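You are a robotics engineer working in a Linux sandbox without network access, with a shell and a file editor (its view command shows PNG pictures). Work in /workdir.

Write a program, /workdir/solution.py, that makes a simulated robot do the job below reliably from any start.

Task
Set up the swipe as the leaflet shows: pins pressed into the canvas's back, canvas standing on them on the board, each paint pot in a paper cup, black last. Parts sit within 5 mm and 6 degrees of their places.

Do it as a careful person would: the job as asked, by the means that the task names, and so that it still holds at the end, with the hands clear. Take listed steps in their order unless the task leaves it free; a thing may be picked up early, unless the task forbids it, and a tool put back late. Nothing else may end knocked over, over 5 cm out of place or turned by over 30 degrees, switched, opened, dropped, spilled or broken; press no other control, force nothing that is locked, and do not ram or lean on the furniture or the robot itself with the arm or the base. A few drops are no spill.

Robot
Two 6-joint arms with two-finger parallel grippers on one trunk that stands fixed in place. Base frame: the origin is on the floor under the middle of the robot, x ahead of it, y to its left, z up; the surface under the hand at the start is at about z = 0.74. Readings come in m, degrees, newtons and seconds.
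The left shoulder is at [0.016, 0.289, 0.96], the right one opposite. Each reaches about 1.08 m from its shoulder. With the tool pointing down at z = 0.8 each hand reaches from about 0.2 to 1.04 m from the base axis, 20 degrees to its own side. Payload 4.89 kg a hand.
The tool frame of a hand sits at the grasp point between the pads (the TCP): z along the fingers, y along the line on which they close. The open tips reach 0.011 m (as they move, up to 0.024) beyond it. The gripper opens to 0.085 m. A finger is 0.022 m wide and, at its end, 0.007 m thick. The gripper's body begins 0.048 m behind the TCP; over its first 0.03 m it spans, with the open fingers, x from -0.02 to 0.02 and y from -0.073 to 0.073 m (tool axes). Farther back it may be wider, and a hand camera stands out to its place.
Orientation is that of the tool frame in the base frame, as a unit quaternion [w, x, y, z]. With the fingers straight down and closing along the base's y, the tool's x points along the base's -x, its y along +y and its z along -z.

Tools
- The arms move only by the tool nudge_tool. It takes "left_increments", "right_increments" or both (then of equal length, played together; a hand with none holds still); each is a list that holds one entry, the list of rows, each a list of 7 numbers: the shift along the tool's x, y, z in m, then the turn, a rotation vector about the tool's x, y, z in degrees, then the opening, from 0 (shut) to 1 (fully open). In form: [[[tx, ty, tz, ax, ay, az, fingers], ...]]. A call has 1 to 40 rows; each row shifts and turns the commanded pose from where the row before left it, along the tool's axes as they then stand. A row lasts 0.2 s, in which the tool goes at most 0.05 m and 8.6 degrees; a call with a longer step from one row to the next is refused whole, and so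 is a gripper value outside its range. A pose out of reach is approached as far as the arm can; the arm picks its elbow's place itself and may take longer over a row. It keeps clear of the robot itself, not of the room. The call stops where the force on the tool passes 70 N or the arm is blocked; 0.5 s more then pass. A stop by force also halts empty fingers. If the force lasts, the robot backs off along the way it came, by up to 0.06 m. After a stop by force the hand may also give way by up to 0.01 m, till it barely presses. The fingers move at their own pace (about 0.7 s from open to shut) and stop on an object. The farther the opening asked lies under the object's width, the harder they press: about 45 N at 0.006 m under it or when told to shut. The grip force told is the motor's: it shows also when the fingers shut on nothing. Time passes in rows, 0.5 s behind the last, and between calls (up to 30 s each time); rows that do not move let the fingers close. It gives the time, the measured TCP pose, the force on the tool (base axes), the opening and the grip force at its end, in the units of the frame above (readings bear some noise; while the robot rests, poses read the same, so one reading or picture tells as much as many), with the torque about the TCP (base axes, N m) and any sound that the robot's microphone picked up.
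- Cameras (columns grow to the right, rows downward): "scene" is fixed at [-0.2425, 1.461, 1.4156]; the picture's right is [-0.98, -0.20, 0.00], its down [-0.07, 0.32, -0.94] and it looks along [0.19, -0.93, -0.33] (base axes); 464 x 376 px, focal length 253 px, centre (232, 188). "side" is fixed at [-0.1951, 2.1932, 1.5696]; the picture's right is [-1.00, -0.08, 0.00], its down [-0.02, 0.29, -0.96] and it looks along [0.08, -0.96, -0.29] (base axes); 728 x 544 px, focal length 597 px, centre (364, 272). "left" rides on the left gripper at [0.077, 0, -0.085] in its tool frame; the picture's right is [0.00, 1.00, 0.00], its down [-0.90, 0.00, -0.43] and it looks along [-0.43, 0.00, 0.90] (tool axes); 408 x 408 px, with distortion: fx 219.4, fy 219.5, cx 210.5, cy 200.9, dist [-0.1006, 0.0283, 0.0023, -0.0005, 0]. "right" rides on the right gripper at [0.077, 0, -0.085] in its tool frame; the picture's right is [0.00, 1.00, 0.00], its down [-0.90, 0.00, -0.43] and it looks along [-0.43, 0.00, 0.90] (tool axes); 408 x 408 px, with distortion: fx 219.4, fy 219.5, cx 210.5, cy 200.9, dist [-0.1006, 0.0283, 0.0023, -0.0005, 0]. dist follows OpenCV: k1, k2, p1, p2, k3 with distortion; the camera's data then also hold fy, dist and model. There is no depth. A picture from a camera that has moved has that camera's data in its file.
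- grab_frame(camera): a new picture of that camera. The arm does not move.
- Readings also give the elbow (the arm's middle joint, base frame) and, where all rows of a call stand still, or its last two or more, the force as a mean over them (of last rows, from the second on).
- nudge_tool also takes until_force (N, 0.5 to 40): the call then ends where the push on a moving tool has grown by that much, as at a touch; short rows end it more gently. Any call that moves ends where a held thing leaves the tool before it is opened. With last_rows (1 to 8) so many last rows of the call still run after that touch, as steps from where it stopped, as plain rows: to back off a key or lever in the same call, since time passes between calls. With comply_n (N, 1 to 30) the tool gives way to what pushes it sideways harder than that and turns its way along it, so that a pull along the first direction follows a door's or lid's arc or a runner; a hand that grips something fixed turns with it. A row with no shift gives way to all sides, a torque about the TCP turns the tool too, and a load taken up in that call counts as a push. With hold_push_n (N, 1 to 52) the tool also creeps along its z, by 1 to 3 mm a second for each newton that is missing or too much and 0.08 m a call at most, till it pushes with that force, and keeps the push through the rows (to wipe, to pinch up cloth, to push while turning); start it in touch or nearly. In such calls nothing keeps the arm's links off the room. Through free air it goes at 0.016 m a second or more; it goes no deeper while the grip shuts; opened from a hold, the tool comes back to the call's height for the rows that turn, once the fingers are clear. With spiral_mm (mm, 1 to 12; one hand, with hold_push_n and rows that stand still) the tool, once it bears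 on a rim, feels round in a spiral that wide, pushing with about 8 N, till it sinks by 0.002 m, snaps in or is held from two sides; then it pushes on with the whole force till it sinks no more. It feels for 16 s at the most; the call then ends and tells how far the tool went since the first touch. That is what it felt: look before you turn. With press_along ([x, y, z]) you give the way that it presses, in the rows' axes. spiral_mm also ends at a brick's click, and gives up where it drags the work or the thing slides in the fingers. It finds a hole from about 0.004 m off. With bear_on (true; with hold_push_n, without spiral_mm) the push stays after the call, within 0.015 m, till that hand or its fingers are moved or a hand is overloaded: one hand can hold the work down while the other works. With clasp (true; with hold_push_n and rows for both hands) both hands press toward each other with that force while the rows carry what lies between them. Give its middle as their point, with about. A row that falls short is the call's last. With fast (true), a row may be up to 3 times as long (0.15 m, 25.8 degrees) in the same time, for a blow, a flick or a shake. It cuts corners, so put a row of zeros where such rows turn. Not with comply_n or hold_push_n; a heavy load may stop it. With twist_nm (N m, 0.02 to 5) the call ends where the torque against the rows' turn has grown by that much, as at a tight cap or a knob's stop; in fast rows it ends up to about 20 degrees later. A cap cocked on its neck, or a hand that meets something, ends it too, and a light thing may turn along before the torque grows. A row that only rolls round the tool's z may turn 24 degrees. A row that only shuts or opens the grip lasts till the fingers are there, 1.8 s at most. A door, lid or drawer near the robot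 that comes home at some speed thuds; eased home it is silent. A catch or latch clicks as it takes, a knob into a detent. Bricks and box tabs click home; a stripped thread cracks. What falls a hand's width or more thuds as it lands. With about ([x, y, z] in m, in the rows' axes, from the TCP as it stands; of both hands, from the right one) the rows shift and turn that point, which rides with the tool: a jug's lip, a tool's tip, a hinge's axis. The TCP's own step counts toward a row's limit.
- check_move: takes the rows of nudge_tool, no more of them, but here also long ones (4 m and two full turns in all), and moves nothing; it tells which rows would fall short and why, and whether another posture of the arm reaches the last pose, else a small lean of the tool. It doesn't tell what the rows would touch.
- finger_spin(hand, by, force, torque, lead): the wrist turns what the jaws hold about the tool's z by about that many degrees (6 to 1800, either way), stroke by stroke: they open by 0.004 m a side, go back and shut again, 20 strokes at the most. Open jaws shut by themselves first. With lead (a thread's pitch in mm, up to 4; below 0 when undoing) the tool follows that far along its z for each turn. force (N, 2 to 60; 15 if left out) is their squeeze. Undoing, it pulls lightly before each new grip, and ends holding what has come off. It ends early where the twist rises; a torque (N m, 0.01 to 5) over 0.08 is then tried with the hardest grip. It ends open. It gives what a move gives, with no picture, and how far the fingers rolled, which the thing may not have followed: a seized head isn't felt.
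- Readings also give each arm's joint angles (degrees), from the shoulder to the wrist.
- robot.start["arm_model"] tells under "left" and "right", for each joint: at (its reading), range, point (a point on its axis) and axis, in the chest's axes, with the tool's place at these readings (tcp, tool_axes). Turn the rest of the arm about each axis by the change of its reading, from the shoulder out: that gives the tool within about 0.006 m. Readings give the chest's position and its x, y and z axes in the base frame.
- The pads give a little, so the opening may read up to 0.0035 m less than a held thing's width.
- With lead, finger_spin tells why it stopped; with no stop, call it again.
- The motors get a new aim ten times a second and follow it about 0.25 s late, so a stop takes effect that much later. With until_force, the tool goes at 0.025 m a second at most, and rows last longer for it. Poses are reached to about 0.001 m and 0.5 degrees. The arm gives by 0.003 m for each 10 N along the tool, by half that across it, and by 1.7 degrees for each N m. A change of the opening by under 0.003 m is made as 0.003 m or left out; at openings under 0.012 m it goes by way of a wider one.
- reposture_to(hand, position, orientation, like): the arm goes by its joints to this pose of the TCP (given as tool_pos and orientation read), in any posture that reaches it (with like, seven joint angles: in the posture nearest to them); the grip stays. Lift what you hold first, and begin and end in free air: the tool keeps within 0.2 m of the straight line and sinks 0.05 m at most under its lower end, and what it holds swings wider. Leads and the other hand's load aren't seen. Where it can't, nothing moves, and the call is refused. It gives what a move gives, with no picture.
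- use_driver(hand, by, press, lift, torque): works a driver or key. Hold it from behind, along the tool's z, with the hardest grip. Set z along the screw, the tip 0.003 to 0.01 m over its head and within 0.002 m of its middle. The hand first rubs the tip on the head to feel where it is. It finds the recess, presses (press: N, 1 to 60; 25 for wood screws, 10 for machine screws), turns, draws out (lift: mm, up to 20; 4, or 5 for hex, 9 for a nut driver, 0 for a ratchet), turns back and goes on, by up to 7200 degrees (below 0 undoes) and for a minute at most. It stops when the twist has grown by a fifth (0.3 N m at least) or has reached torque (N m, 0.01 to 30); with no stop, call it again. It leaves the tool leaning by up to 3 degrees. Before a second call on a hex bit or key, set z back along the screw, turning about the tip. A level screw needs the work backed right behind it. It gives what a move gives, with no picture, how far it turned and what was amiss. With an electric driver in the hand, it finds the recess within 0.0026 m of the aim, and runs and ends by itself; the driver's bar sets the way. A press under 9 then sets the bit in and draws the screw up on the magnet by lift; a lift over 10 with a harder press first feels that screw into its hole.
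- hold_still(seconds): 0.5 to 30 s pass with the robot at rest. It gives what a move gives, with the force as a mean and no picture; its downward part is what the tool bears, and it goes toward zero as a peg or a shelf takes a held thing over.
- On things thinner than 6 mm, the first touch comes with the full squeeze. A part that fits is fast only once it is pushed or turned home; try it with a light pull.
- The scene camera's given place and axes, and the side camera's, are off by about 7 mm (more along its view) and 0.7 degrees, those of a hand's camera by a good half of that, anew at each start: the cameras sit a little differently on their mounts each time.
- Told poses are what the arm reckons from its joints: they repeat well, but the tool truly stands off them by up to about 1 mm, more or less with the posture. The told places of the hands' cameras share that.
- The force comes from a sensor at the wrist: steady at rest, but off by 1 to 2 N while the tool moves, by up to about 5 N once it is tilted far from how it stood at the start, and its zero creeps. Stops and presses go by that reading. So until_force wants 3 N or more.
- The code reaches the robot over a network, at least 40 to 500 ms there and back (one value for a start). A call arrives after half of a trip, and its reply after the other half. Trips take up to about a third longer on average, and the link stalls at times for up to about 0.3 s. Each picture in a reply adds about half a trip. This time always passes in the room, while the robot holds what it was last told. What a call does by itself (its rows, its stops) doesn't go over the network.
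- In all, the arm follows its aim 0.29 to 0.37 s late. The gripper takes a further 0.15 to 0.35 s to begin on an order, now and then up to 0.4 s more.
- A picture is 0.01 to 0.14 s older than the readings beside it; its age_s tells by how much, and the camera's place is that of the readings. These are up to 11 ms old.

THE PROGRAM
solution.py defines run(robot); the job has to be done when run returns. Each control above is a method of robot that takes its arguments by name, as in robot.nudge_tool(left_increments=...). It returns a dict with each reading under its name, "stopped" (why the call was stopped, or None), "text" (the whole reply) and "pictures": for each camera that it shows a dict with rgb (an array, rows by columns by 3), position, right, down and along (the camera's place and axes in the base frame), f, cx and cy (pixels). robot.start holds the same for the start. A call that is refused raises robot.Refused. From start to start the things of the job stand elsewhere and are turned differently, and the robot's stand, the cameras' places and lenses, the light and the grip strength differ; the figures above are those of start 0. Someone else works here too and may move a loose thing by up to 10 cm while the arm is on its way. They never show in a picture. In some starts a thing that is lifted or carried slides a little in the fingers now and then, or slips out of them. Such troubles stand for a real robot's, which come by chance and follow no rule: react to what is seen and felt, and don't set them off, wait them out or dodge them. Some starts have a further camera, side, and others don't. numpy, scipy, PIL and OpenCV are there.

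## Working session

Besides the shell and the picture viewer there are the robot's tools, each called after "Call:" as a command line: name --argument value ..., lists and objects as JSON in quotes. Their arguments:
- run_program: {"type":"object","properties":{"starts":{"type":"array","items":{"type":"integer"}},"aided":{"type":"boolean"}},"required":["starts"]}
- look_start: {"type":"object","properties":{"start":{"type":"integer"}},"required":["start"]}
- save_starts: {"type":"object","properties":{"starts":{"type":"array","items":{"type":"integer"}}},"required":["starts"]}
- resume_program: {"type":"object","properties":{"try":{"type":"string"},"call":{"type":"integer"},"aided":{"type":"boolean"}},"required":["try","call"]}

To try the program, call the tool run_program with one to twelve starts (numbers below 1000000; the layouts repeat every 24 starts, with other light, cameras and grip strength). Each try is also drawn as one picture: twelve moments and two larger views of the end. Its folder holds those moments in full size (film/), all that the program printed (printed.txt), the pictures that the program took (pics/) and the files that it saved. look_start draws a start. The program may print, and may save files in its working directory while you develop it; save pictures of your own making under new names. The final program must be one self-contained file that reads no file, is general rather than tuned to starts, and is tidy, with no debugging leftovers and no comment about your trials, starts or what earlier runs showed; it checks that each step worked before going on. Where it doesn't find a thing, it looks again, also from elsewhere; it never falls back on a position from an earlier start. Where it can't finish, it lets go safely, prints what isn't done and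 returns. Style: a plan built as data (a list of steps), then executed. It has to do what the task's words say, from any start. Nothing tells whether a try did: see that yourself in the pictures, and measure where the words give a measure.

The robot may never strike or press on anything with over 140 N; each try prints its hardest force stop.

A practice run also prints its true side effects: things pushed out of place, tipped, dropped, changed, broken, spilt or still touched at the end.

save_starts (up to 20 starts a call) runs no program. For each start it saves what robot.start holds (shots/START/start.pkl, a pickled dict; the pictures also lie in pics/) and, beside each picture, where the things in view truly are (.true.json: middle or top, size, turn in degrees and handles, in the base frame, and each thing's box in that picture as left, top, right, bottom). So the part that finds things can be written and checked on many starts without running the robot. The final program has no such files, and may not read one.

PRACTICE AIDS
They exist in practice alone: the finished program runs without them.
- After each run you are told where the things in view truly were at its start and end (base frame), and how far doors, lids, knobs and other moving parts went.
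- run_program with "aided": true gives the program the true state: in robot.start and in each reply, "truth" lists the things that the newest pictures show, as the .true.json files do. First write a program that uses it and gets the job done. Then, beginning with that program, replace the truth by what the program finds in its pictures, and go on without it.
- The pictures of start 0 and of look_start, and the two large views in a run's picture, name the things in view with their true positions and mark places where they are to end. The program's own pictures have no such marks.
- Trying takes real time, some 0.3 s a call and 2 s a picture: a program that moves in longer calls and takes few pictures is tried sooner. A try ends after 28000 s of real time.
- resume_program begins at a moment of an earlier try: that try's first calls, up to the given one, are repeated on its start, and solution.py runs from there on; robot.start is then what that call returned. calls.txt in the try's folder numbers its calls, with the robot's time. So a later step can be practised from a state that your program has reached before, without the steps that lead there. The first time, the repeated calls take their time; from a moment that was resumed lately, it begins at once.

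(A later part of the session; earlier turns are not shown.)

View /workdir/runs/049_start1009/film.png

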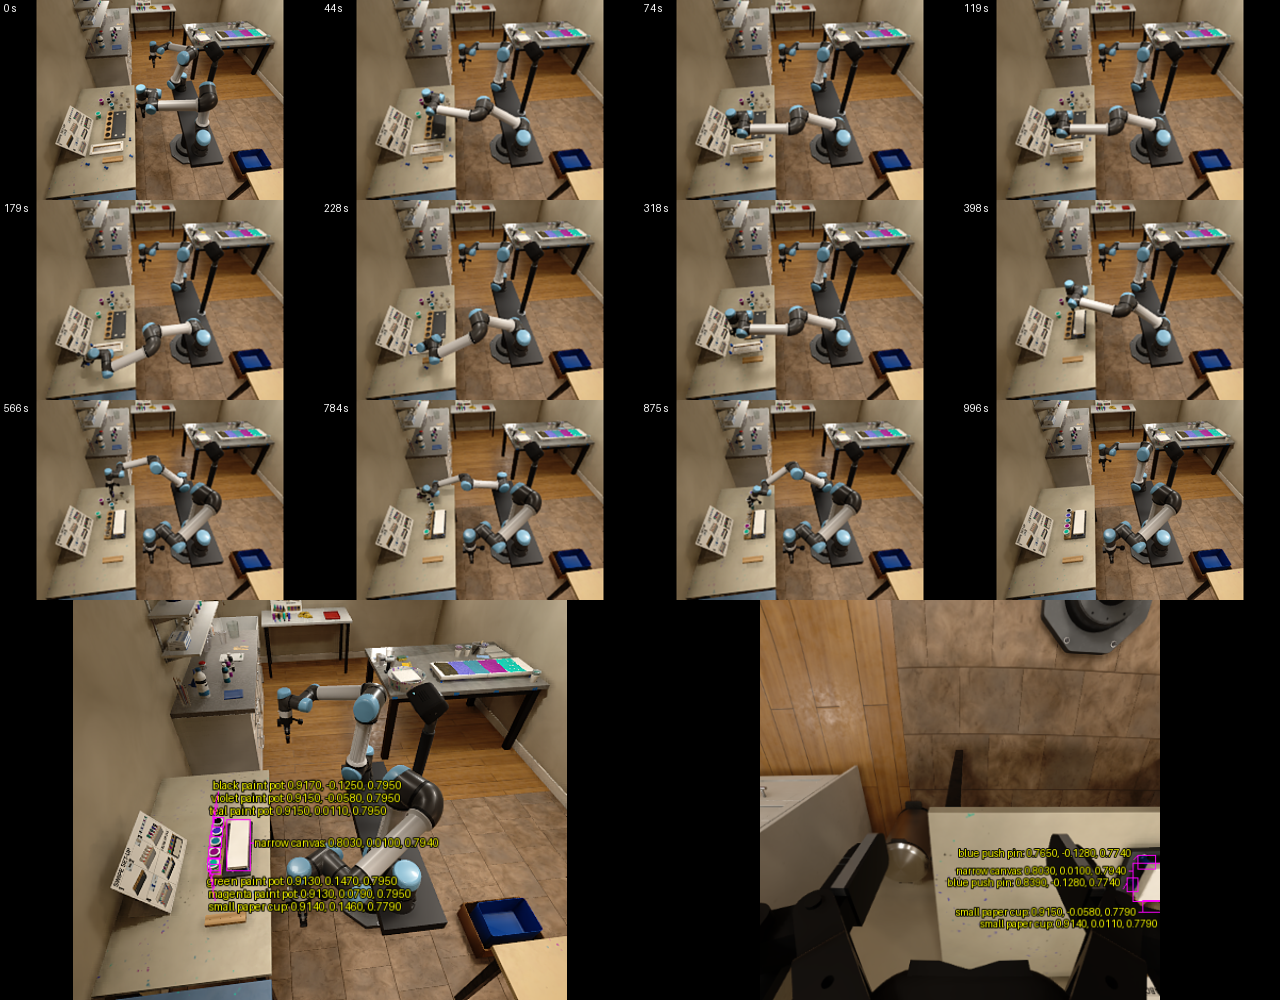

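Call:
run_program --starts '[1012,1013,1014,1015,1016,1017,1018,1019,1020,1021,1022,1023]' --aided false

```text
start 1012: the program ran to its end; ended at 836 s after 295 calls; force stops 0; side effects: none; picture: runs/050_start1012/film.png
truly, at the start (base frame, m): narrow canvas middle [0.772, 0.217, 0.751], turned -4.0 degrees; small paper cup middle [0.684, -0.26, 0.768], turned -5.0 degrees; green paint pot middle [0.974, -0.194, 0.778], turned -31.0 degrees; small paper cup middle [0.646, -0.383, 0.768], turned -7.0 degrees; magenta paint pot middle [1.018, -0.375, 0.778], turned -159.0 degrees; small paper cup middle [0.714, -0.481, 0.768], turned 15.0 degrees; teal paint pot middle [0.849, -0.279, 0.778], turned 5.0 degrees; small paper cup middle [0.773, -0.266, 0.768], turned 4.0 degrees; violet paint pot middle [0.832, -0.561, 0.778], turned 12.0 degrees; small paper cup middle [0.802, -0.356, 0.768], turned 7.0 degrees; black paint pot middle [0.918, -0.363, 0.778], turned 14.0 degrees; blue push pin middle [0.867, 0.446, 0.752], turned 135.0 degrees; blue push pin middle [0.657, 0.373, 0.752], turned -148.0 degrees; blue push pin middle [0.957, 0.335, 0.752], turned 88.0 degrees; blue push pin middle [0.968, 0.069, 0.752], turned 143.0 degrees; pin block middle [0.797, 0.35, 0.75], turned -90.0 degrees
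truly, at the end (base frame, m): narrow canvas middle [0.751, -0.04, 0.794], turned 90.0 degrees; small paper cup middle [0.865, -0.109, 0.779], turned 66.0 degrees; green paint pot middle [0.866, 0.095, 0.795], turned -1.0 degrees; small paper cup middle [0.864, -0.041, 0.779], turned -118.0 degrees; magenta paint pot middle [0.866, 0.028, 0.795], turned -99.0 degrees; small paper cup middle [0.866, 0.028, 0.779], turned -86.0 degrees; teal paint pot middle [0.864, -0.041, 0.795], turned 54.0 degrees; small paper cup middle [0.864, -0.177, 0.779], turned -16.0 degrees; violet paint pot middle [0.865, -0.109, 0.795], turned 82.0 degrees; small paper cup middle [0.866, 0.095, 0.779], turned -21.0 degrees; black paint pot middle [0.864, -0.176, 0.795], turned 74.0 degrees; blue push pin middle [0.714, -0.178, 0.774], turned -49.0 degrees; blue push pin middle [0.788, -0.178, 0.774], turned 9.0 degrees
The swipe is set up.

start 1013: the program ran to its end; ended at 789 s after 312 calls; force stops 0; side effects: none; picture: runs/050_start1013/film.png
truly, at the start (base frame, m): narrow canvas middle [0.778, 0.242, 0.751], turned 0.0 degrees; small paper cup middle [0.7, -0.3, 0.768], turned 2.0 degrees; green paint pot middle [0.956, -0.318, 0.778], turned 26.0 degrees; small paper cup middle [0.679, -0.384, 0.768], turned 11.0 degrees; magenta paint pot middle [0.943, -0.443, 0.778], turned 139.0 degrees; small paper cup middle [0.651, -0.469, 0.768], turned -16.0 degrees; teal paint pot middle [0.856, -0.274, 0.778], turned -14.0 degrees; small paper cup middle [0.772, -0.285, 0.768], turned 0.0 degrees; violet paint pot middle [0.751, -0.561, 0.778], turned -60.0 degrees; small paper cup middle [0.772, -0.401, 0.768], turned 10.0 degrees; black paint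 pot middle [0.854, -0.392, 0.778], turned 0.0 degrees; blue push pin middle [0.646, 0.137, 0.752], turned 164.0 degrees; blue push pin middle [0.644, 0.382, 0.752], turned 115.0 degrees; blue push pin middle [0.966, 0.319, 0.752], turned 163.0 degrees; blue push pin middle [0.828, 0.424, 0.752], turned 68.0 degrees; pin block middle [0.797, 0.35, 0.75], turned -90.0 degrees
truly, at the end (base frame, m): narrow canvas middle [0.753, -0.04, 0.794], turned 90.0 degrees; small paper cup middle [0.865, -0.04, 0.779], turned -117.0 degrees; green paint pot middle [0.866, 0.095, 0.795], turned 56.0 degrees; small paper cup middle [0.866, 0.028, 0.779], turned -152.0 degrees; magenta paint pot middle [0.866, 0.028, 0.795], turned -116.0 degrees; small paper cup middle [0.866, 0.095, 0.779], turned 135.0 degrees; teal paint pot middle [0.866, -0.04, 0.795], turned 6.0 degrees; small paper cup middle [0.866, -0.108, 0.779], turned 41.0 degrees; violet paint pot middle [0.865, -0.108, 0.795], turned -100.0 degrees; small paper cup middle [0.866, -0.176, 0.779], turned 71.0 degrees; black paint pot middle [0.866, -0.177, 0.795], turned 51.0 degrees; blue push pin middle [0.715, 0.098, 0.774], turned -82.0 degrees; blue push pin middle [0.789, 0.099, 0.774], turned -100.0 degrees; blue push pin middle [0.716, -0.179, 0.774], turned 177.0 degrees; blue push pin middle [0.79, -0.178, 0.774], turned -99.0 degrees
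magenta pot in its cup: the pot is no longer where it was
magenta pot in its cup: the pot is no longer where it was
The swipe is set up.

start 1014: the program ran to its end; ended at 897 s after 352 calls; force stops 0; side effects: none; picture: runs/050_start1014/film.png
truly, at the start (base frame, m): narrow canvas middle [0.826, 0.203, 0.751], turned 0.0 degrees; small paper cup middle [0.724, -0.351, 0.768], turned -5.0 degrees; green paint pot middle [1.026, -0.226, 0.778], turned -92.0 degrees; small paper cup middle [0.714, -0.435, 0.768], turned -13.0 degrees; magenta paint pot middle [1.013, -0.46, 0.778], turned 13.0 degrees; small paper cup middle [0.754, -0.538, 0.768], turned 14.0 degrees; teal paint pot middle [0.969, -0.316, 0.778], turned -98.0 degrees; small paper cup middle [0.843, -0.333, 0.768], turned 8.0 degrees; violet paint pot middle [0.88, -0.569, 0.778], turned -96.0 degrees; small paper cup middle [0.805, -0.458, 0.768], turned -92.0 degrees; black paint pot middle [0.901, -0.435, 0.778], turned -17.0 degrees; blue push pin middle [0.824, 0.398, 0.752], turned 106.0 degrees; blue push pin middle [0.681, 0.009, 0.752], turned -113.0 degrees; blue push pin middle [0.96, 0.407, 0.752], turned 83.0 degrees; blue push pin middle [1.045, 0.12, 0.752], turned 126.0 degrees
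truly, at the end (base frame, m): narrow canvas middle [0.801, -0.089, 0.794], turned -90.0 degrees; small paper cup middle [0.914, -0.09, 0.779], turned -115.0 degrees; green paint pot middle [0.915, 0.046, 0.795], turned -82.0 degrees; small paper cup middle [0.916, -0.021, 0.779], turned -64.0 degrees; magenta paint pot middle [0.915, -0.021, 0.795], turned 53.0 degrees; small paper cup middle [0.915, -0.226, 0.779], turned -5.0 degrees; teal paint pot middle [0.914, -0.09, 0.795], turned -48.0 degrees; small paper cup middle [0.915, -0.158, 0.779], turned 69.0 degrees; violet paint pot middle [0.915, -0.158, 0.795], turned -26.0 degrees; small paper cup middle [0.915, 0.047, 0.779], turned -92.0 degrees; black paint pot middle [0.915, -0.226, 0.795], turned 43.0 degrees; blue push pin middle [0.764, -0.228, 0.774], turned 42.0 degrees
The swipe is set up.

start 1015: the program ran to its end; ended at 1409 s after 500 calls; force stops 0; side effects: none; picture: runs/050_start1015/film.png
truly, at the start (base frame, m): narrow canvas middle [0.793, 0.119, 0.751], turned 5.0 degrees; small paper cup middle [0.663, -0.404, 0.768], turned -1.0 degrees; green paint pot middle [0.957, -0.333, 0.778], turned 106.0 degrees; small paper cup middle [0.662, -0.485, 0.768], turned 3.0 degrees; magenta paint pot middle [1.039, -0.485, 0.778], turned -157.0 degrees; small paper cup middle [0.676, -0.611, 0.768], turned 180.0 degrees; teal paint pot middle [0.873, -0.387, 0.778], turned -6.0 degrees; small paper cup middle [0.763, -0.376, 0.768], turned 1.0 degrees; violet paint pot middle [0.837, -0.557, 0.778], turned -84.0 degrees; small paper cup middle [0.753, -0.466, 0.768], turned -84.0 degrees; black paint pot middle [0.931, -0.479, 0.778], turned 4.0 degrees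; blue push pin middle [0.635, -0.047, 0.752], turned -152.0 degrees; blue push pin middle [0.834, 0.253, 0.752], turned 20.0 degrees; blue push pin middle [0.978, -0.052, 0.752], turned 18.0 degrees; blue push pin middle [1.015, 0.153, 0.752], turned 75.0 degrees; pin block middle [0.748, 0.285, 0.75], turned -60.0 degrees
truly, at the end (base frame, m): narrow canvas middle [0.753, -0.14, 0.794], turned 90.0 degrees; small paper cup middle [0.866, -0.073, 0.779], turned -101.0 degrees; green paint pot middle [0.867, -0.005, 0.795], turned -160.0 degrees; small paper cup middle [0.866, -0.005, 0.779], turned 124.0 degrees; magenta paint pot middle [0.866, -0.073, 0.795], turned -99.0 degrees; small paper cup middle [0.865, -0.209, 0.779], turned 139.0 degrees; teal paint pot middle [0.866, -0.141, 0.795], turned 48.0 degrees; small paper cup middle [0.866, -0.14, 0.779], turned 22.0 degrees; violet paint pot middle [0.865, -0.209, 0.795], turned -134.0 degrees; small paper cup middle [0.865, -0.277, 0.779], turned -39.0 degrees; black paint pot middle [0.865, -0.278, 0.795], turned -45.0 degrees; blue push pin middle [0.716, -0.278, 0.774], turned -165.0 degrees; blue push pin middle [0.716, -0.001, 0.774], turned -117.0 degrees
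pin 1 pressed into the canvas: the pin doesn't go in
cup 1 in the rack: the cup has slipped out
cup 4 in the rack: the cup has slipped out
green pot in its cup: the pot is no longer where it was
green pot in its cup: the pot is no longer where it was
green pot in its cup: the pot has slipped out
magenta pot in its cup: the pot has slipped out
black pot in its cup: the pot has slipped out
black pot in its cup: the pot has slipped out
The swipe is set up.

start 1016: the program ran to its end; ended at 1137 s after 395 calls; force stops 0; side effects: none; picture: runs/050_start1016/film.png
truly, at the start (base frame, m): narrow canvas middle [0.767, 0.335, 0.751], turned 2.0 degrees; small paper cup middle [0.688, -0.197, 0.768], turned -5.0 degrees; green paint pot middle [0.964, -0.021, 0.778], turned -159.0 degrees; small paper cup middle [0.667, -0.288, 0.768], turned 2.0 degrees; magenta paint pot middle [0.952, -0.32, 0.778], turned -75.0 degrees; small paper cup middle [0.825, -0.352, 0.768], turned 24.0 degrees; teal paint pot middle [0.964, -0.197, 0.778], turned 34.0 degrees; small paper cup middle [0.818, -0.18, 0.768], turned -6.0 degrees; violet paint pot middle [0.817, -0.437, 0.778], turned -88.0 degrees; small paper cup middle [0.77, -0.265, 0.768], turned -25.0 degrees; black paint pot middle [0.86, -0.255, 0.778], turned 3.0 degrees; blue push pin middle [1.003, 0.389, 0.752], turned -26.0 degrees; blue push pin middle [0.728, 0.512, 0.752], turned -173.0 degrees; blue push pin middle [0.782, 0.411, 0.752], turned -60.0 degrees; blue push pin middle [0.926, 0.476, 0.752], turned -4.0 degrees; pouring board middle [0.796, 0.06, 0.757], turned -90.0 degrees
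truly, at the end (base frame, m): narrow canvas middle [0.752, 0.06, 0.794], turned 90.0 degrees; small paper cup middle [0.866, 0.127, 0.779], turned -166.0 degrees; green paint pot middle [0.865, 0.196, 0.795], turned -159.0 degrees; small paper cup middle [0.864, -0.077, 0.779], turned -108.0 degrees; magenta paint pot middle [0.866, 0.127, 0.795], turned -24.0 degrees; small paper cup middle [0.865, -0.009, 0.779], turned -86.0 degrees; teal paint pot middle [0.866, 0.059, 0.795], turned 84.0 degrees; small paper cup middle [0.865, 0.059, 0.779], turned 104.0 degrees; violet paint pot middle [0.865, -0.009, 0.795], turned -18.0 degrees; small paper cup middle [0.866, 0.196, 0.779], turned -16.0 degrees; black paint pot middle [0.864, -0.076, 0.795], turned 43.0 degrees; blue push pin middle [0.714, -0.078, 0.774], turned 156.0 degrees; blue push pin middle [0.715, 0.199, 0.774], turned -125.0 degrees; blue push pin middle [0.788, -0.078, 0.774], turned 106.0 degrees; blue push pin middle [0.789, 0.199, 0.774], turned -96.0 degrees; pin block middle [0.797, 0.45, 0.75], turned -90.0 degrees
pin 3 pressed into the canvas: the pin has slipped out
pin 4 pressed into the canvas: the pin has slipped out
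cup 1 in the rack: the cup is no longer where it was
The swipe is set up.

start 1017: the program ran to its end; ended at 764 s after 293 calls; force stops 0; side effects: none; picture: runs/050_start1017/film.png
truly, at the start (base frame, m): narrow canvas middle [0.838, 0.287, 0.751], turned -172.0 degrees; small paper cup middle [0.675, -0.244, 0.768], turned -27.0 degrees; green paint pot middle [0.951, -0.153, 0.778], turned -90.0 degrees; small paper cup middle [0.661, -0.336, 0.768], turned -11.0 degrees; magenta paint pot middle [0.98, -0.372, 0.778], turned 127.0 degrees; small paper cup middle [0.772, -0.445, 0.768], turned -34.0 degrees; teal paint pot middle [0.878, -0.231, 0.778], turned -7.0 degrees; small paper cup middle [0.787, -0.252, 0.768], turned 0.0 degrees; violet paint pot middle [0.696, -0.546, 0.778], turned -109.0 degrees; small paper cup middle [0.788, -0.353, 0.768], turned -12.0 degrees; black paint pot middle [0.882, -0.337, 0.778], turned 11.0 degrees; blue push pin middle [0.773, 0.501, 0.752], turned 134.0 degrees; blue push pin middle [0.864, 0.493, 0.752], turned 159.0 degrees; blue push pin middle [0.963, 0.444, 0.752], turned -178.0 degrees; pin block middle [0.797, 0.4, 0.75], turned -90.0 degrees; pouring board middle [0.796, 0.01, 0.757], turned -90.0 degrees
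truly, at the end (base frame, m): narrow canvas middle [0.753, 0.01, 0.794], turned -90.0 degrees; small paper cup middle [0.865, -0.058, 0.779], turned -106.0 degrees; green paint pot middle [0.864, 0.146, 0.795], turned -70.0 degrees; small paper cup middle [0.865, 0.01, 0.779], turned -172.0 degrees; magenta paint pot middle [0.864, 0.078, 0.795], turned -173.0 degrees; small paper cup middle [0.864, 0.079, 0.779], turned 56.0 degrees; teal paint pot middle [0.865, 0.01, 0.795], turned 14.0 degrees; small paper cup middle [0.865, -0.126, 0.779], turned -58.0 degrees; violet paint pot middle [0.865, -0.058, 0.795], turned 162.0 degrees; small paper cup middle [0.864, 0.146, 0.779], turned -13.0 degrees; black paint pot middle [0.865, -0.126, 0.795], turned 60.0 degrees; blue push pin middle [0.79, -0.129, 0.774], turned 21.0 degrees; blue push pin middle [0.716, -0.129, 0.774], turned -175.0 degrees
cup 2 in the rack: the cup is no longer where it was
The swipe is set up.

start 1018: the program ran to its end; ended at 844 s after 305 calls; force stops 0; side effects: none; picture: runs/050_start1018/film.png
truly, at the start (base frame, m): narrow canvas middle [0.882, 0.228, 0.751], turned -1.0 degrees; small paper cup middle [0.648, -0.271, 0.768], turned 1.0 degrees; green paint pot middle [0.979, -0.248, 0.778], turned -1.0 degrees; small paper cup middle [0.64, -0.374, 0.768], turned 1.0 degrees; magenta paint pot middle [0.966, -0.402, 0.778], turned -4.0 degrees; small paper cup middle [0.812, -0.452, 0.768], turned 19.0 degrees; teal paint pot middle [0.893, -0.26, 0.778], turned 2.0 degrees; small paper cup middle [0.771, -0.268, 0.768], turned 7.0 degrees; violet paint pot middle [0.842, -0.548, 0.778], turned -174.0 degrees; small paper cup middle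 [0.734, -0.361, 0.768], turned 59.0 degrees; black paint pot middle [0.866, -0.364, 0.778], turned 8.0 degrees; blue push pin middle [0.82, 0.472, 0.752], turned -42.0 degrees; blue push pin middle [0.676, 0.368, 0.752], turned 121.0 degrees; blue push pin middle [0.931, 0.298, 0.752], turned 118.0 degrees; blue push pin middle [1.048, 0.33, 0.752], turned 53.0 degrees; pouring board middle [0.796, -0.04, 0.757], turned -90.0 degrees
truly, at the end (base frame, m): narrow canvas middle [0.752, -0.039, 0.794], turned 90.0 degrees; small paper cup middle [0.865, -0.039, 0.779], turned -139.0 degrees; green paint pot middle [0.866, 0.097, 0.795], turned 19.0 degrees; small paper cup middle [0.865, -0.176, 0.779], turned -58.0 degrees; magenta paint pot middle [0.865, 0.028, 0.795], turned 56.0 degrees; small paper cup middle [0.866, 0.097, 0.779], turned -32.0 degrees; teal paint pot middle [0.865, -0.039, 0.795], turned 92.0 degrees; small paper cup middle [0.865, -0.108, 0.779], turned 6.0 degrees; violet paint pot middle [0.865, -0.108, 0.795], turned -114.0 degrees; small paper cup middle [0.865, 0.028, 0.779], turned -82.0 degrees; black paint pot middle [0.865, -0.176, 0.795], turned 69.0 degrees; blue push pin middle [0.788, 0.1, 0.774], turned -41.0 degrees; blue push pin middle [0.716, -0.178, 0.774], turned -152.0 degrees; blue push pin middle [0.79, -0.177, 0.774], turned -76.0 degrees; blue push pin middle [0.714, 0.099, 0.774], turned -112.0 degrees
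The swipe is set up.

start 1019: the program ran to its end; ended at 758 s after 311 calls; force stops 0; side effects: none; picture: runs/050_start1019/film.png
truly, at the start (base frame, m): narrow canvas middle [0.861, 0.126, 0.751], turned 2.0 degrees; small paper cup middle [0.737, -0.379, 0.768], turned 10.0 degrees; green paint pot middle [1.015, -0.341, 0.778], turned -25.0 degrees; small paper cup middle [0.7, -0.457, 0.768], turned 13.0 degrees; magenta paint pot middle [1.026, -0.506, 0.778], turned -10.0 degrees; small paper cup middle [0.71, -0.551, 0.768], turned -17.0 degrees; teal paint pot middle [0.91, -0.388, 0.778], turned -11.0 degrees; small paper cup middle [0.821, -0.396, 0.768], turned -8.0 degrees; violet paint pot middle [0.931, -0.596, 0.778], turned 35.0 degrees; small paper cup middle [0.834, -0.484, 0.768], turned -4.0 degrees; black paint pot middle [0.935, -0.495, 0.778], turned -9.0 degrees; blue push pin middle [0.846, 0.343, 0.752], turned 136.0 degrees; blue push pin middle [0.7, 0.261, 0.752], turned 178.0 degrees; blue push pin middle [0.997, 0.284, 0.752], turned 167.0 degrees; blue push pin middle [0.933, 0.399, 0.752], turned 93.0 degrees; pin block middle [0.847, 0.25, 0.75], turned -90.0 degrees
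truly, at the end (base frame, m): narrow canvas middle [0.802, -0.14, 0.794], turned 90.0 degrees; small paper cup middle [0.916, -0.14, 0.779], turned -89.0 degrees; green paint pot middle [0.915, -0.004, 0.795], turned 15.0 degrees; small paper cup middle [0.915, -0.072, 0.779], turned -135.0 degrees; magenta paint pot middle [0.915, -0.071, 0.795], turned 31.0 degrees; small paper cup middle [0.914, -0.004, 0.779], turned 53.0 degrees; teal paint pot middle [0.915, -0.14, 0.795], turned 38.0 degrees; small paper cup middle [0.915, -0.207, 0.779], turned -26.0 degrees; violet paint pot middle [0.916, -0.207, 0.795], turned 25.0 degrees; small paper cup middle [0.914, -0.276, 0.779], turned 52.0 degrees; black paint pot middle [0.913, -0.276, 0.795], turned 51.0 degrees; blue push pin middle [0.764, -0.278, 0.774], turned -96.0 degrees
The swipe is set up.

start 1020: the program ran to its end; ended at 836 s after 347 calls; force stops 0; side effects: none; picture: runs/050_start1020/film.png
truly, at the start (base frame, m): narrow canvas middle [0.792, 0.22, 0.751], turned 0.0 degrees; small paper cup middle [0.648, -0.202, 0.768], turned 5.0 degrees; green paint pot middle [0.962, -0.145, 0.778], turned -95.0 degrees; small paper cup middle [0.663, -0.36, 0.768], turned 1.0 degrees; magenta paint pot middle [0.995, -0.309, 0.778], turned -98.0 degrees; small paper cup middle [0.794, -0.521, 0.768], turned -12.0 degrees; teal paint pot middle [0.866, -0.286, 0.778], turned 9.0 degrees; small paper cup middle [0.74, -0.279, 0.768], turned -8.0 degrees; violet paint pot middle [0.966, -0.465, 0.778], turned 133.0 degrees; small paper cup middle [0.777, -0.399, 0.768], turned -10.0 degrees; black paint pot middle [0.862, -0.417, 0.778], turned -3.0 degrees; blue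 push pin middle [0.657, 0.37, 0.752], turned 78.0 degrees; blue push pin middle [1.04, 0.367, 0.752], turned 142.0 degrees; blue push pin middle [0.975, 0.016, 0.752], turned 124.0 degrees; pin block middle [0.797, 0.35, 0.75], turned -90.0 degrees; pouring board middle [0.796, -0.04, 0.757], turned -90.0 degrees
truly, at the end (base frame, m): narrow canvas middle [0.752, -0.039, 0.794], turned 90.0 degrees; small paper cup middle [0.865, 0.096, 0.779], turned -128.0 degrees; green paint pot middle [0.865, 0.096, 0.795], turned -85.0 degrees; small paper cup middle [0.865, -0.041, 0.779], turned -110.0 degrees; magenta paint pot middle [0.865, 0.028, 0.795], turned -48.0 degrees; small paper cup middle [0.865, -0.109, 0.779], turned 49.0 degrees; teal paint pot middle [0.865, -0.041, 0.795], turned 59.0 degrees; small paper cup middle [0.865, 0.028, 0.779], turned -108.0 degrees; violet paint pot middle [0.865, -0.108, 0.795], turned -167.0 degrees; small paper cup middle [0.865, -0.177, 0.779], turned 35.0 degrees; black paint pot middle [0.866, -0.176, 0.795], turned 52.0 degrees; blue push pin middle [0.715, -0.178, 0.774], turned -95.0 degrees; blue push pin middle [0.789, -0.177, 0.774], turned 19.0 degrees
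cup 2 in the rack: the cup has slipped out
The swipe is set up.

start 1021: the program ran to its end; ended at 961 s after 333 calls; force stops 0; side effects: none; picture: runs/050_start1021/film.png
truly, at the start (base frame, m): narrow canvas middle [0.825, 0.108, 0.751], turned 2.0 degrees; small paper cup middle [0.726, -0.377, 0.768], turned 23.0 degrees; green paint pot middle [1.045, -0.383, 0.778], turned -14.0 degrees; small paper cup middle [0.71, -0.474, 0.768], turned -4.0 degrees; magenta paint pot middle [0.98, -0.578, 0.778], turned 65.0 degrees; small paper cup middle [0.787, -0.562, 0.768], turned 12.0 degrees; teal paint pot middle [0.93, -0.396, 0.778], turned 0.0 degrees; small paper cup middle [0.833, -0.37, 0.768], turned 2.0 degrees; violet paint pot middle [0.761, -0.649, 0.778], turned 5.0 degrees; small paper cup middle [0.823, -0.447, 0.768], turned 3.0 degrees; black paint pot middle [0.982, -0.476, 0.778], turned 93.0 degrees; blue push pin middle [0.72, 0.343, 0.752], turned 114.0 degrees; blue push pin middle [0.975, 0.341, 0.752], turned 138.0 degrees; blue push pin middle [1.0, 0.275, 0.752], turned 90.0 degrees; blue push pin middle [0.82, 0.208, 0.752], turned 77.0 degrees; pin block middle [0.847, 0.25, 0.75], turned -90.0 degrees
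truly, at the end (base frame, m): narrow canvas middle [0.802, -0.14, 0.794], turned 90.0 degrees; small paper cup middle [0.914, -0.071, 0.779], turned -78.0 degrees; green paint pot middle [0.914, -0.004, 0.795], turned 17.0 degrees; small paper cup middle [0.914, -0.004, 0.779], turned 66.0 degrees; magenta paint pot middle [0.915, -0.072, 0.795], turned 124.0 degrees; small paper cup middle [0.915, -0.275, 0.779], turned 22.0 degrees; teal paint pot middle [0.915, -0.14, 0.795], turned 80.0 degrees; small paper cup middle [0.915, -0.14, 0.779], turned 13.0 degrees; violet paint pot middle [0.915, -0.208, 0.795], turned -25.0 degrees; small paper cup middle [0.915, -0.207, 0.779], turned 63.0 degrees; black paint pot middle [0.915, -0.275, 0.795], turned 152.0 degrees; blue push pin middle [0.839, -0.001, 0.774], turned -129.0 degrees; blue push pin middle [0.765, -0.001, 0.774], turned -64.0 degrees; blue push pin middle [0.765, -0.278, 0.774], turned -72.0 degrees; blue push pin middle [0.839, -0.278, 0.774], turned -85.0 degrees
pin 3 pressed into the canvas: the pin doesn't go in
The swipe is set up.

start 1022: the program ran to its end; ended at 1091 s after 424 calls; force stops 0; side effects: none; picture: runs/050_start1022/film.png
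truly, at the start (base frame, m): narrow canvas middle [0.783, 0.32, 0.751], turned 2.0 degrees; small paper cup middle [0.684, -0.198, 0.768], turned -3.0 degrees; green paint pot middle [0.961, -0.177, 0.778], turned 14.0 degrees; small paper cup middle [0.646, -0.281, 0.768], turned 8.0 degrees; magenta paint pot middle [0.936, -0.321, 0.778], turned 25.0 degrees; small paper cup middle [0.658, -0.395, 0.768], turned 21.0 degrees; teal paint pot middle [0.979, -0.029, 0.778], turned -47.0 degrees; small paper cup middle [0.784, -0.166, 0.768], turned 10.0 degrees; violet paint pot middle [0.816, -0.38, 0.778], turned -72.0 degrees; small paper cup middle [0.758, -0.278, 0.768], turned 2.0 degrees; black paint pot middle [0.869, -0.2, 0.778], turned 14.0 degrees; blue push pin middle [0.631, 0.125, 0.752], turned 157.0 degrees; blue push pin middle [0.82, 0.405, 0.752], turned -141.0 degrees; blue push pin middle [0.883, 0.573, 0.752], turned 70.0 degrees; blue push pin middle [0.888, 0.458, 0.757], turned -37.0 degrees; pin block middle [0.785, 0.455, 0.75], turned -89.0 degrees
truly, at the end (base frame, m): narrow canvas middle [0.752, 0.06, 0.794], turned 90.0 degrees; small paper cup middle [0.863, 0.06, 0.779], turned -143.0 degrees; green paint pot middle [0.864, 0.196, 0.795], turned 14.0 degrees; small paper cup middle [0.864, -0.008, 0.779], turned -112.0 degrees; magenta paint pot middle [0.865, 0.128, 0.795], turned 95.0 degrees; small paper cup middle [0.864, -0.076, 0.779], turned -79.0 degrees; teal paint pot middle [0.863, 0.061, 0.795], turned -6.0 degrees; small paper cup middle [0.864, 0.196, 0.779], turned 120.0 degrees; violet paint pot middle [0.864, -0.008, 0.795], turned -2.0 degrees; small paper cup middle [0.864, 0.128, 0.779], turned -79.0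 degrees; black paint pot middle [0.864, -0.076, 0.795], turned 65.0 degrees; blue push pin middle [0.715, 0.199, 0.774], turned -83.0 degrees; blue push pin middle [0.714, -0.078, 0.774], turned 43.0 degrees; blue push pin middle [0.788, -0.078, 0.774], turned -33.0 degrees; pin block middle [0.785, 0.455, 0.75], turned -89.0 degrees
pin 3 pressed into the canvas: the pin has slid in the fingers
pin 3 pressed into the canvas: the pin doesn't go in
pin 4 pressed into the canvas: there is no room to put the pin down
pin 4 pressed into the canvas: the pin has slid in the fingers
The swipe is set up.

start 1023: the program ran to its end; ended at 1048 s after 358 calls; force stops 0; side effects: none; picture: runs/050_start1023/film.png
truly, at the start (base frame, m): narrow canvas middle [0.846, 0.169, 0.751], turned -1.0 degrees; small paper cup middle [0.744, -0.337, 0.768], turned 5.0 degrees; green paint pot middle [1.023, -0.157, 0.778], turned -127.0 degrees; small paper cup middle [0.711, -0.426, 0.768], turned 15.0 degrees; magenta paint pot middle [1.065, -0.347, 0.778], turned -120.0 degrees; small paper cup middle [0.752, -0.544, 0.768], turned -27.0 degrees; teal paint pot middle [0.912, -0.324, 0.778], turned 0.0 degrees; small paper cup middle [0.833, -0.323, 0.768], turned 14.0 degrees; violet paint pot middle [0.849, -0.585, 0.778], turned -95.0 degrees; small paper cup middle [0.827, -0.433, 0.768], turned -16.0 degrees; black paint pot middle [0.952, -0.404, 0.778], turned 13.0 degrees; blue push pin middle [0.965, 0.288, 0.752], turned 109.0 degrees; blue push pin middle [0.688, 0.416, 0.752], turned 140.0 degrees; blue push pin middle [1.05, 0.038, 0.752], turned -7.0 degrees; blue push pin middle [1.02, -0.05, 0.752], turned -146.0 degrees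; pouring board middle [0.846, -0.09, 0.757], turned -90.0 degrees
truly, at the end (base frame, m): narrow canvas middle [0.803, -0.09, 0.794], turned 90.0 degrees; small paper cup middle [0.915, -0.021, 0.779], turned -145.0 degrees; green paint pot middle [0.915, 0.046, 0.795], turned -117.0 degrees; small paper cup middle [0.916, -0.225, 0.779], turned -52.0 degrees; magenta paint pot middle [0.914, -0.021, 0.795], turned -80.0 degrees; small paper cup middle [0.915, 0.046, 0.779], turned -27.0 degrees; teal paint pot middle [0.916, -0.09, 0.795], turned 103.0 degrees; small paper cup middle [0.916, -0.158, 0.779], turned 53.0 degrees; violet paint pot middle [0.916, -0.157, 0.795], turned -22.0 degrees; small paper cup middle [0.916, -0.09, 0.779], turned 96.0 degrees; black paint pot middle [0.916, -0.224, 0.795], turned 70.0 degrees; blue push pin middle [0.839, -0.228, 0.774], turned 171.0 degrees; blue push pin middle [0.765, -0.228, 0.774], turned -112.0 degrees
cup 1 in the rack: the cup is no longer where it was
cup 4 in the rack: the cup has slipped out
The swipe is set up.
```

```bash
cd /workdir && md5sum solution.py runs/049_start1000/solution.py runs/050_start1023/solution.py
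cat runs/049_*/printed.txt runs/050_*/printed.txt | sed 's/^[^:]*: //' | sort | uniq -c | sort -rn
for k in "slipped out" "slid in" "go in" "no longer" "no room"; do echo "$k: $(grep -l "$k" runs/049_*/printed.txt runs/050_*/printed.txt | wc -l) tries"; done
python - <<'EOF'
import glob, numpy as np, cv2
from PIL import Image
ims=[]
for r in sorted(glob.glob('runs/050_start*')):
    f=sorted(glob.glob(r+'/pics/*_left.png'))[-1]
    im=np.array(Image.open(f).convert('RGB'))[40:330,40:380].copy()
    cv2.putText(im,r[-4:],(4,18),0,0.6,(255,0,0),2); ims.append(im)
Image.fromarray(np.vstack([np.hstack(ims[i:i+4]) for i in (0,4,8)])).save('pics/end_sheet.png')
EOF
```

```text
716ea0a25cf928fded90edc275f315b5  solution.py
716ea0a25cf928fded90edc275f315b5  runs/049_start1000/solution.py
716ea0a25cf928fded90edc275f315b5  runs/050_start1023/solution.py
     24 The swipe is set up.
      7 the pot has slipped out
      7 the cup has slipped out
      6 the pot is no longer where it was
      6 the cup is no longer where it was
      3 the pin has slid in the fingers
      3 the pin doesn't go in
      2 the pin has slipped out
      1 there is no room to put the pin down
slipped out: 9 tries
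slid in: 2 tries
go in: 3 tries
no longer: 9 tries
no room: 1 tries
```

View /workdir/pics/end_sheet.png

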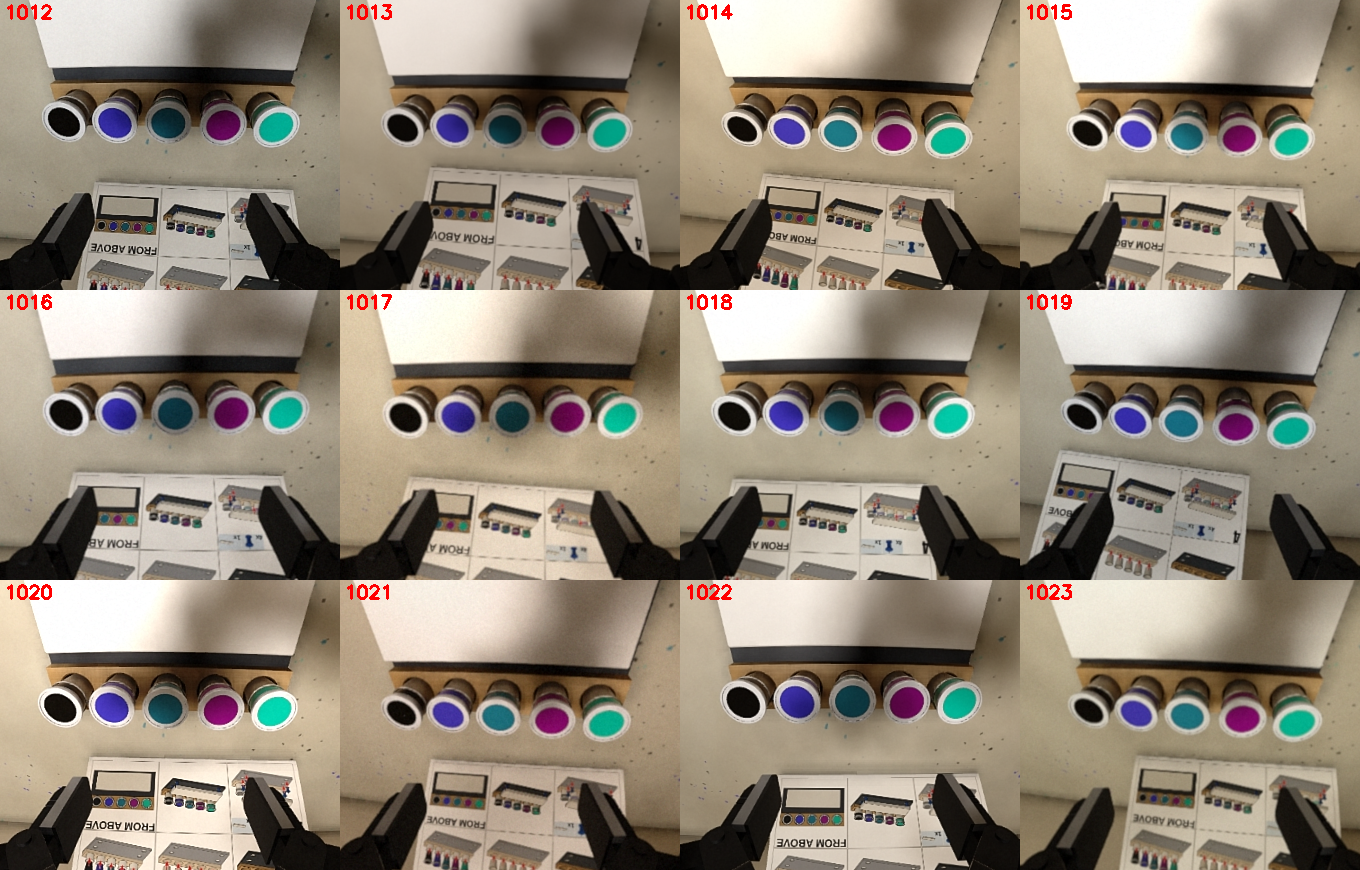

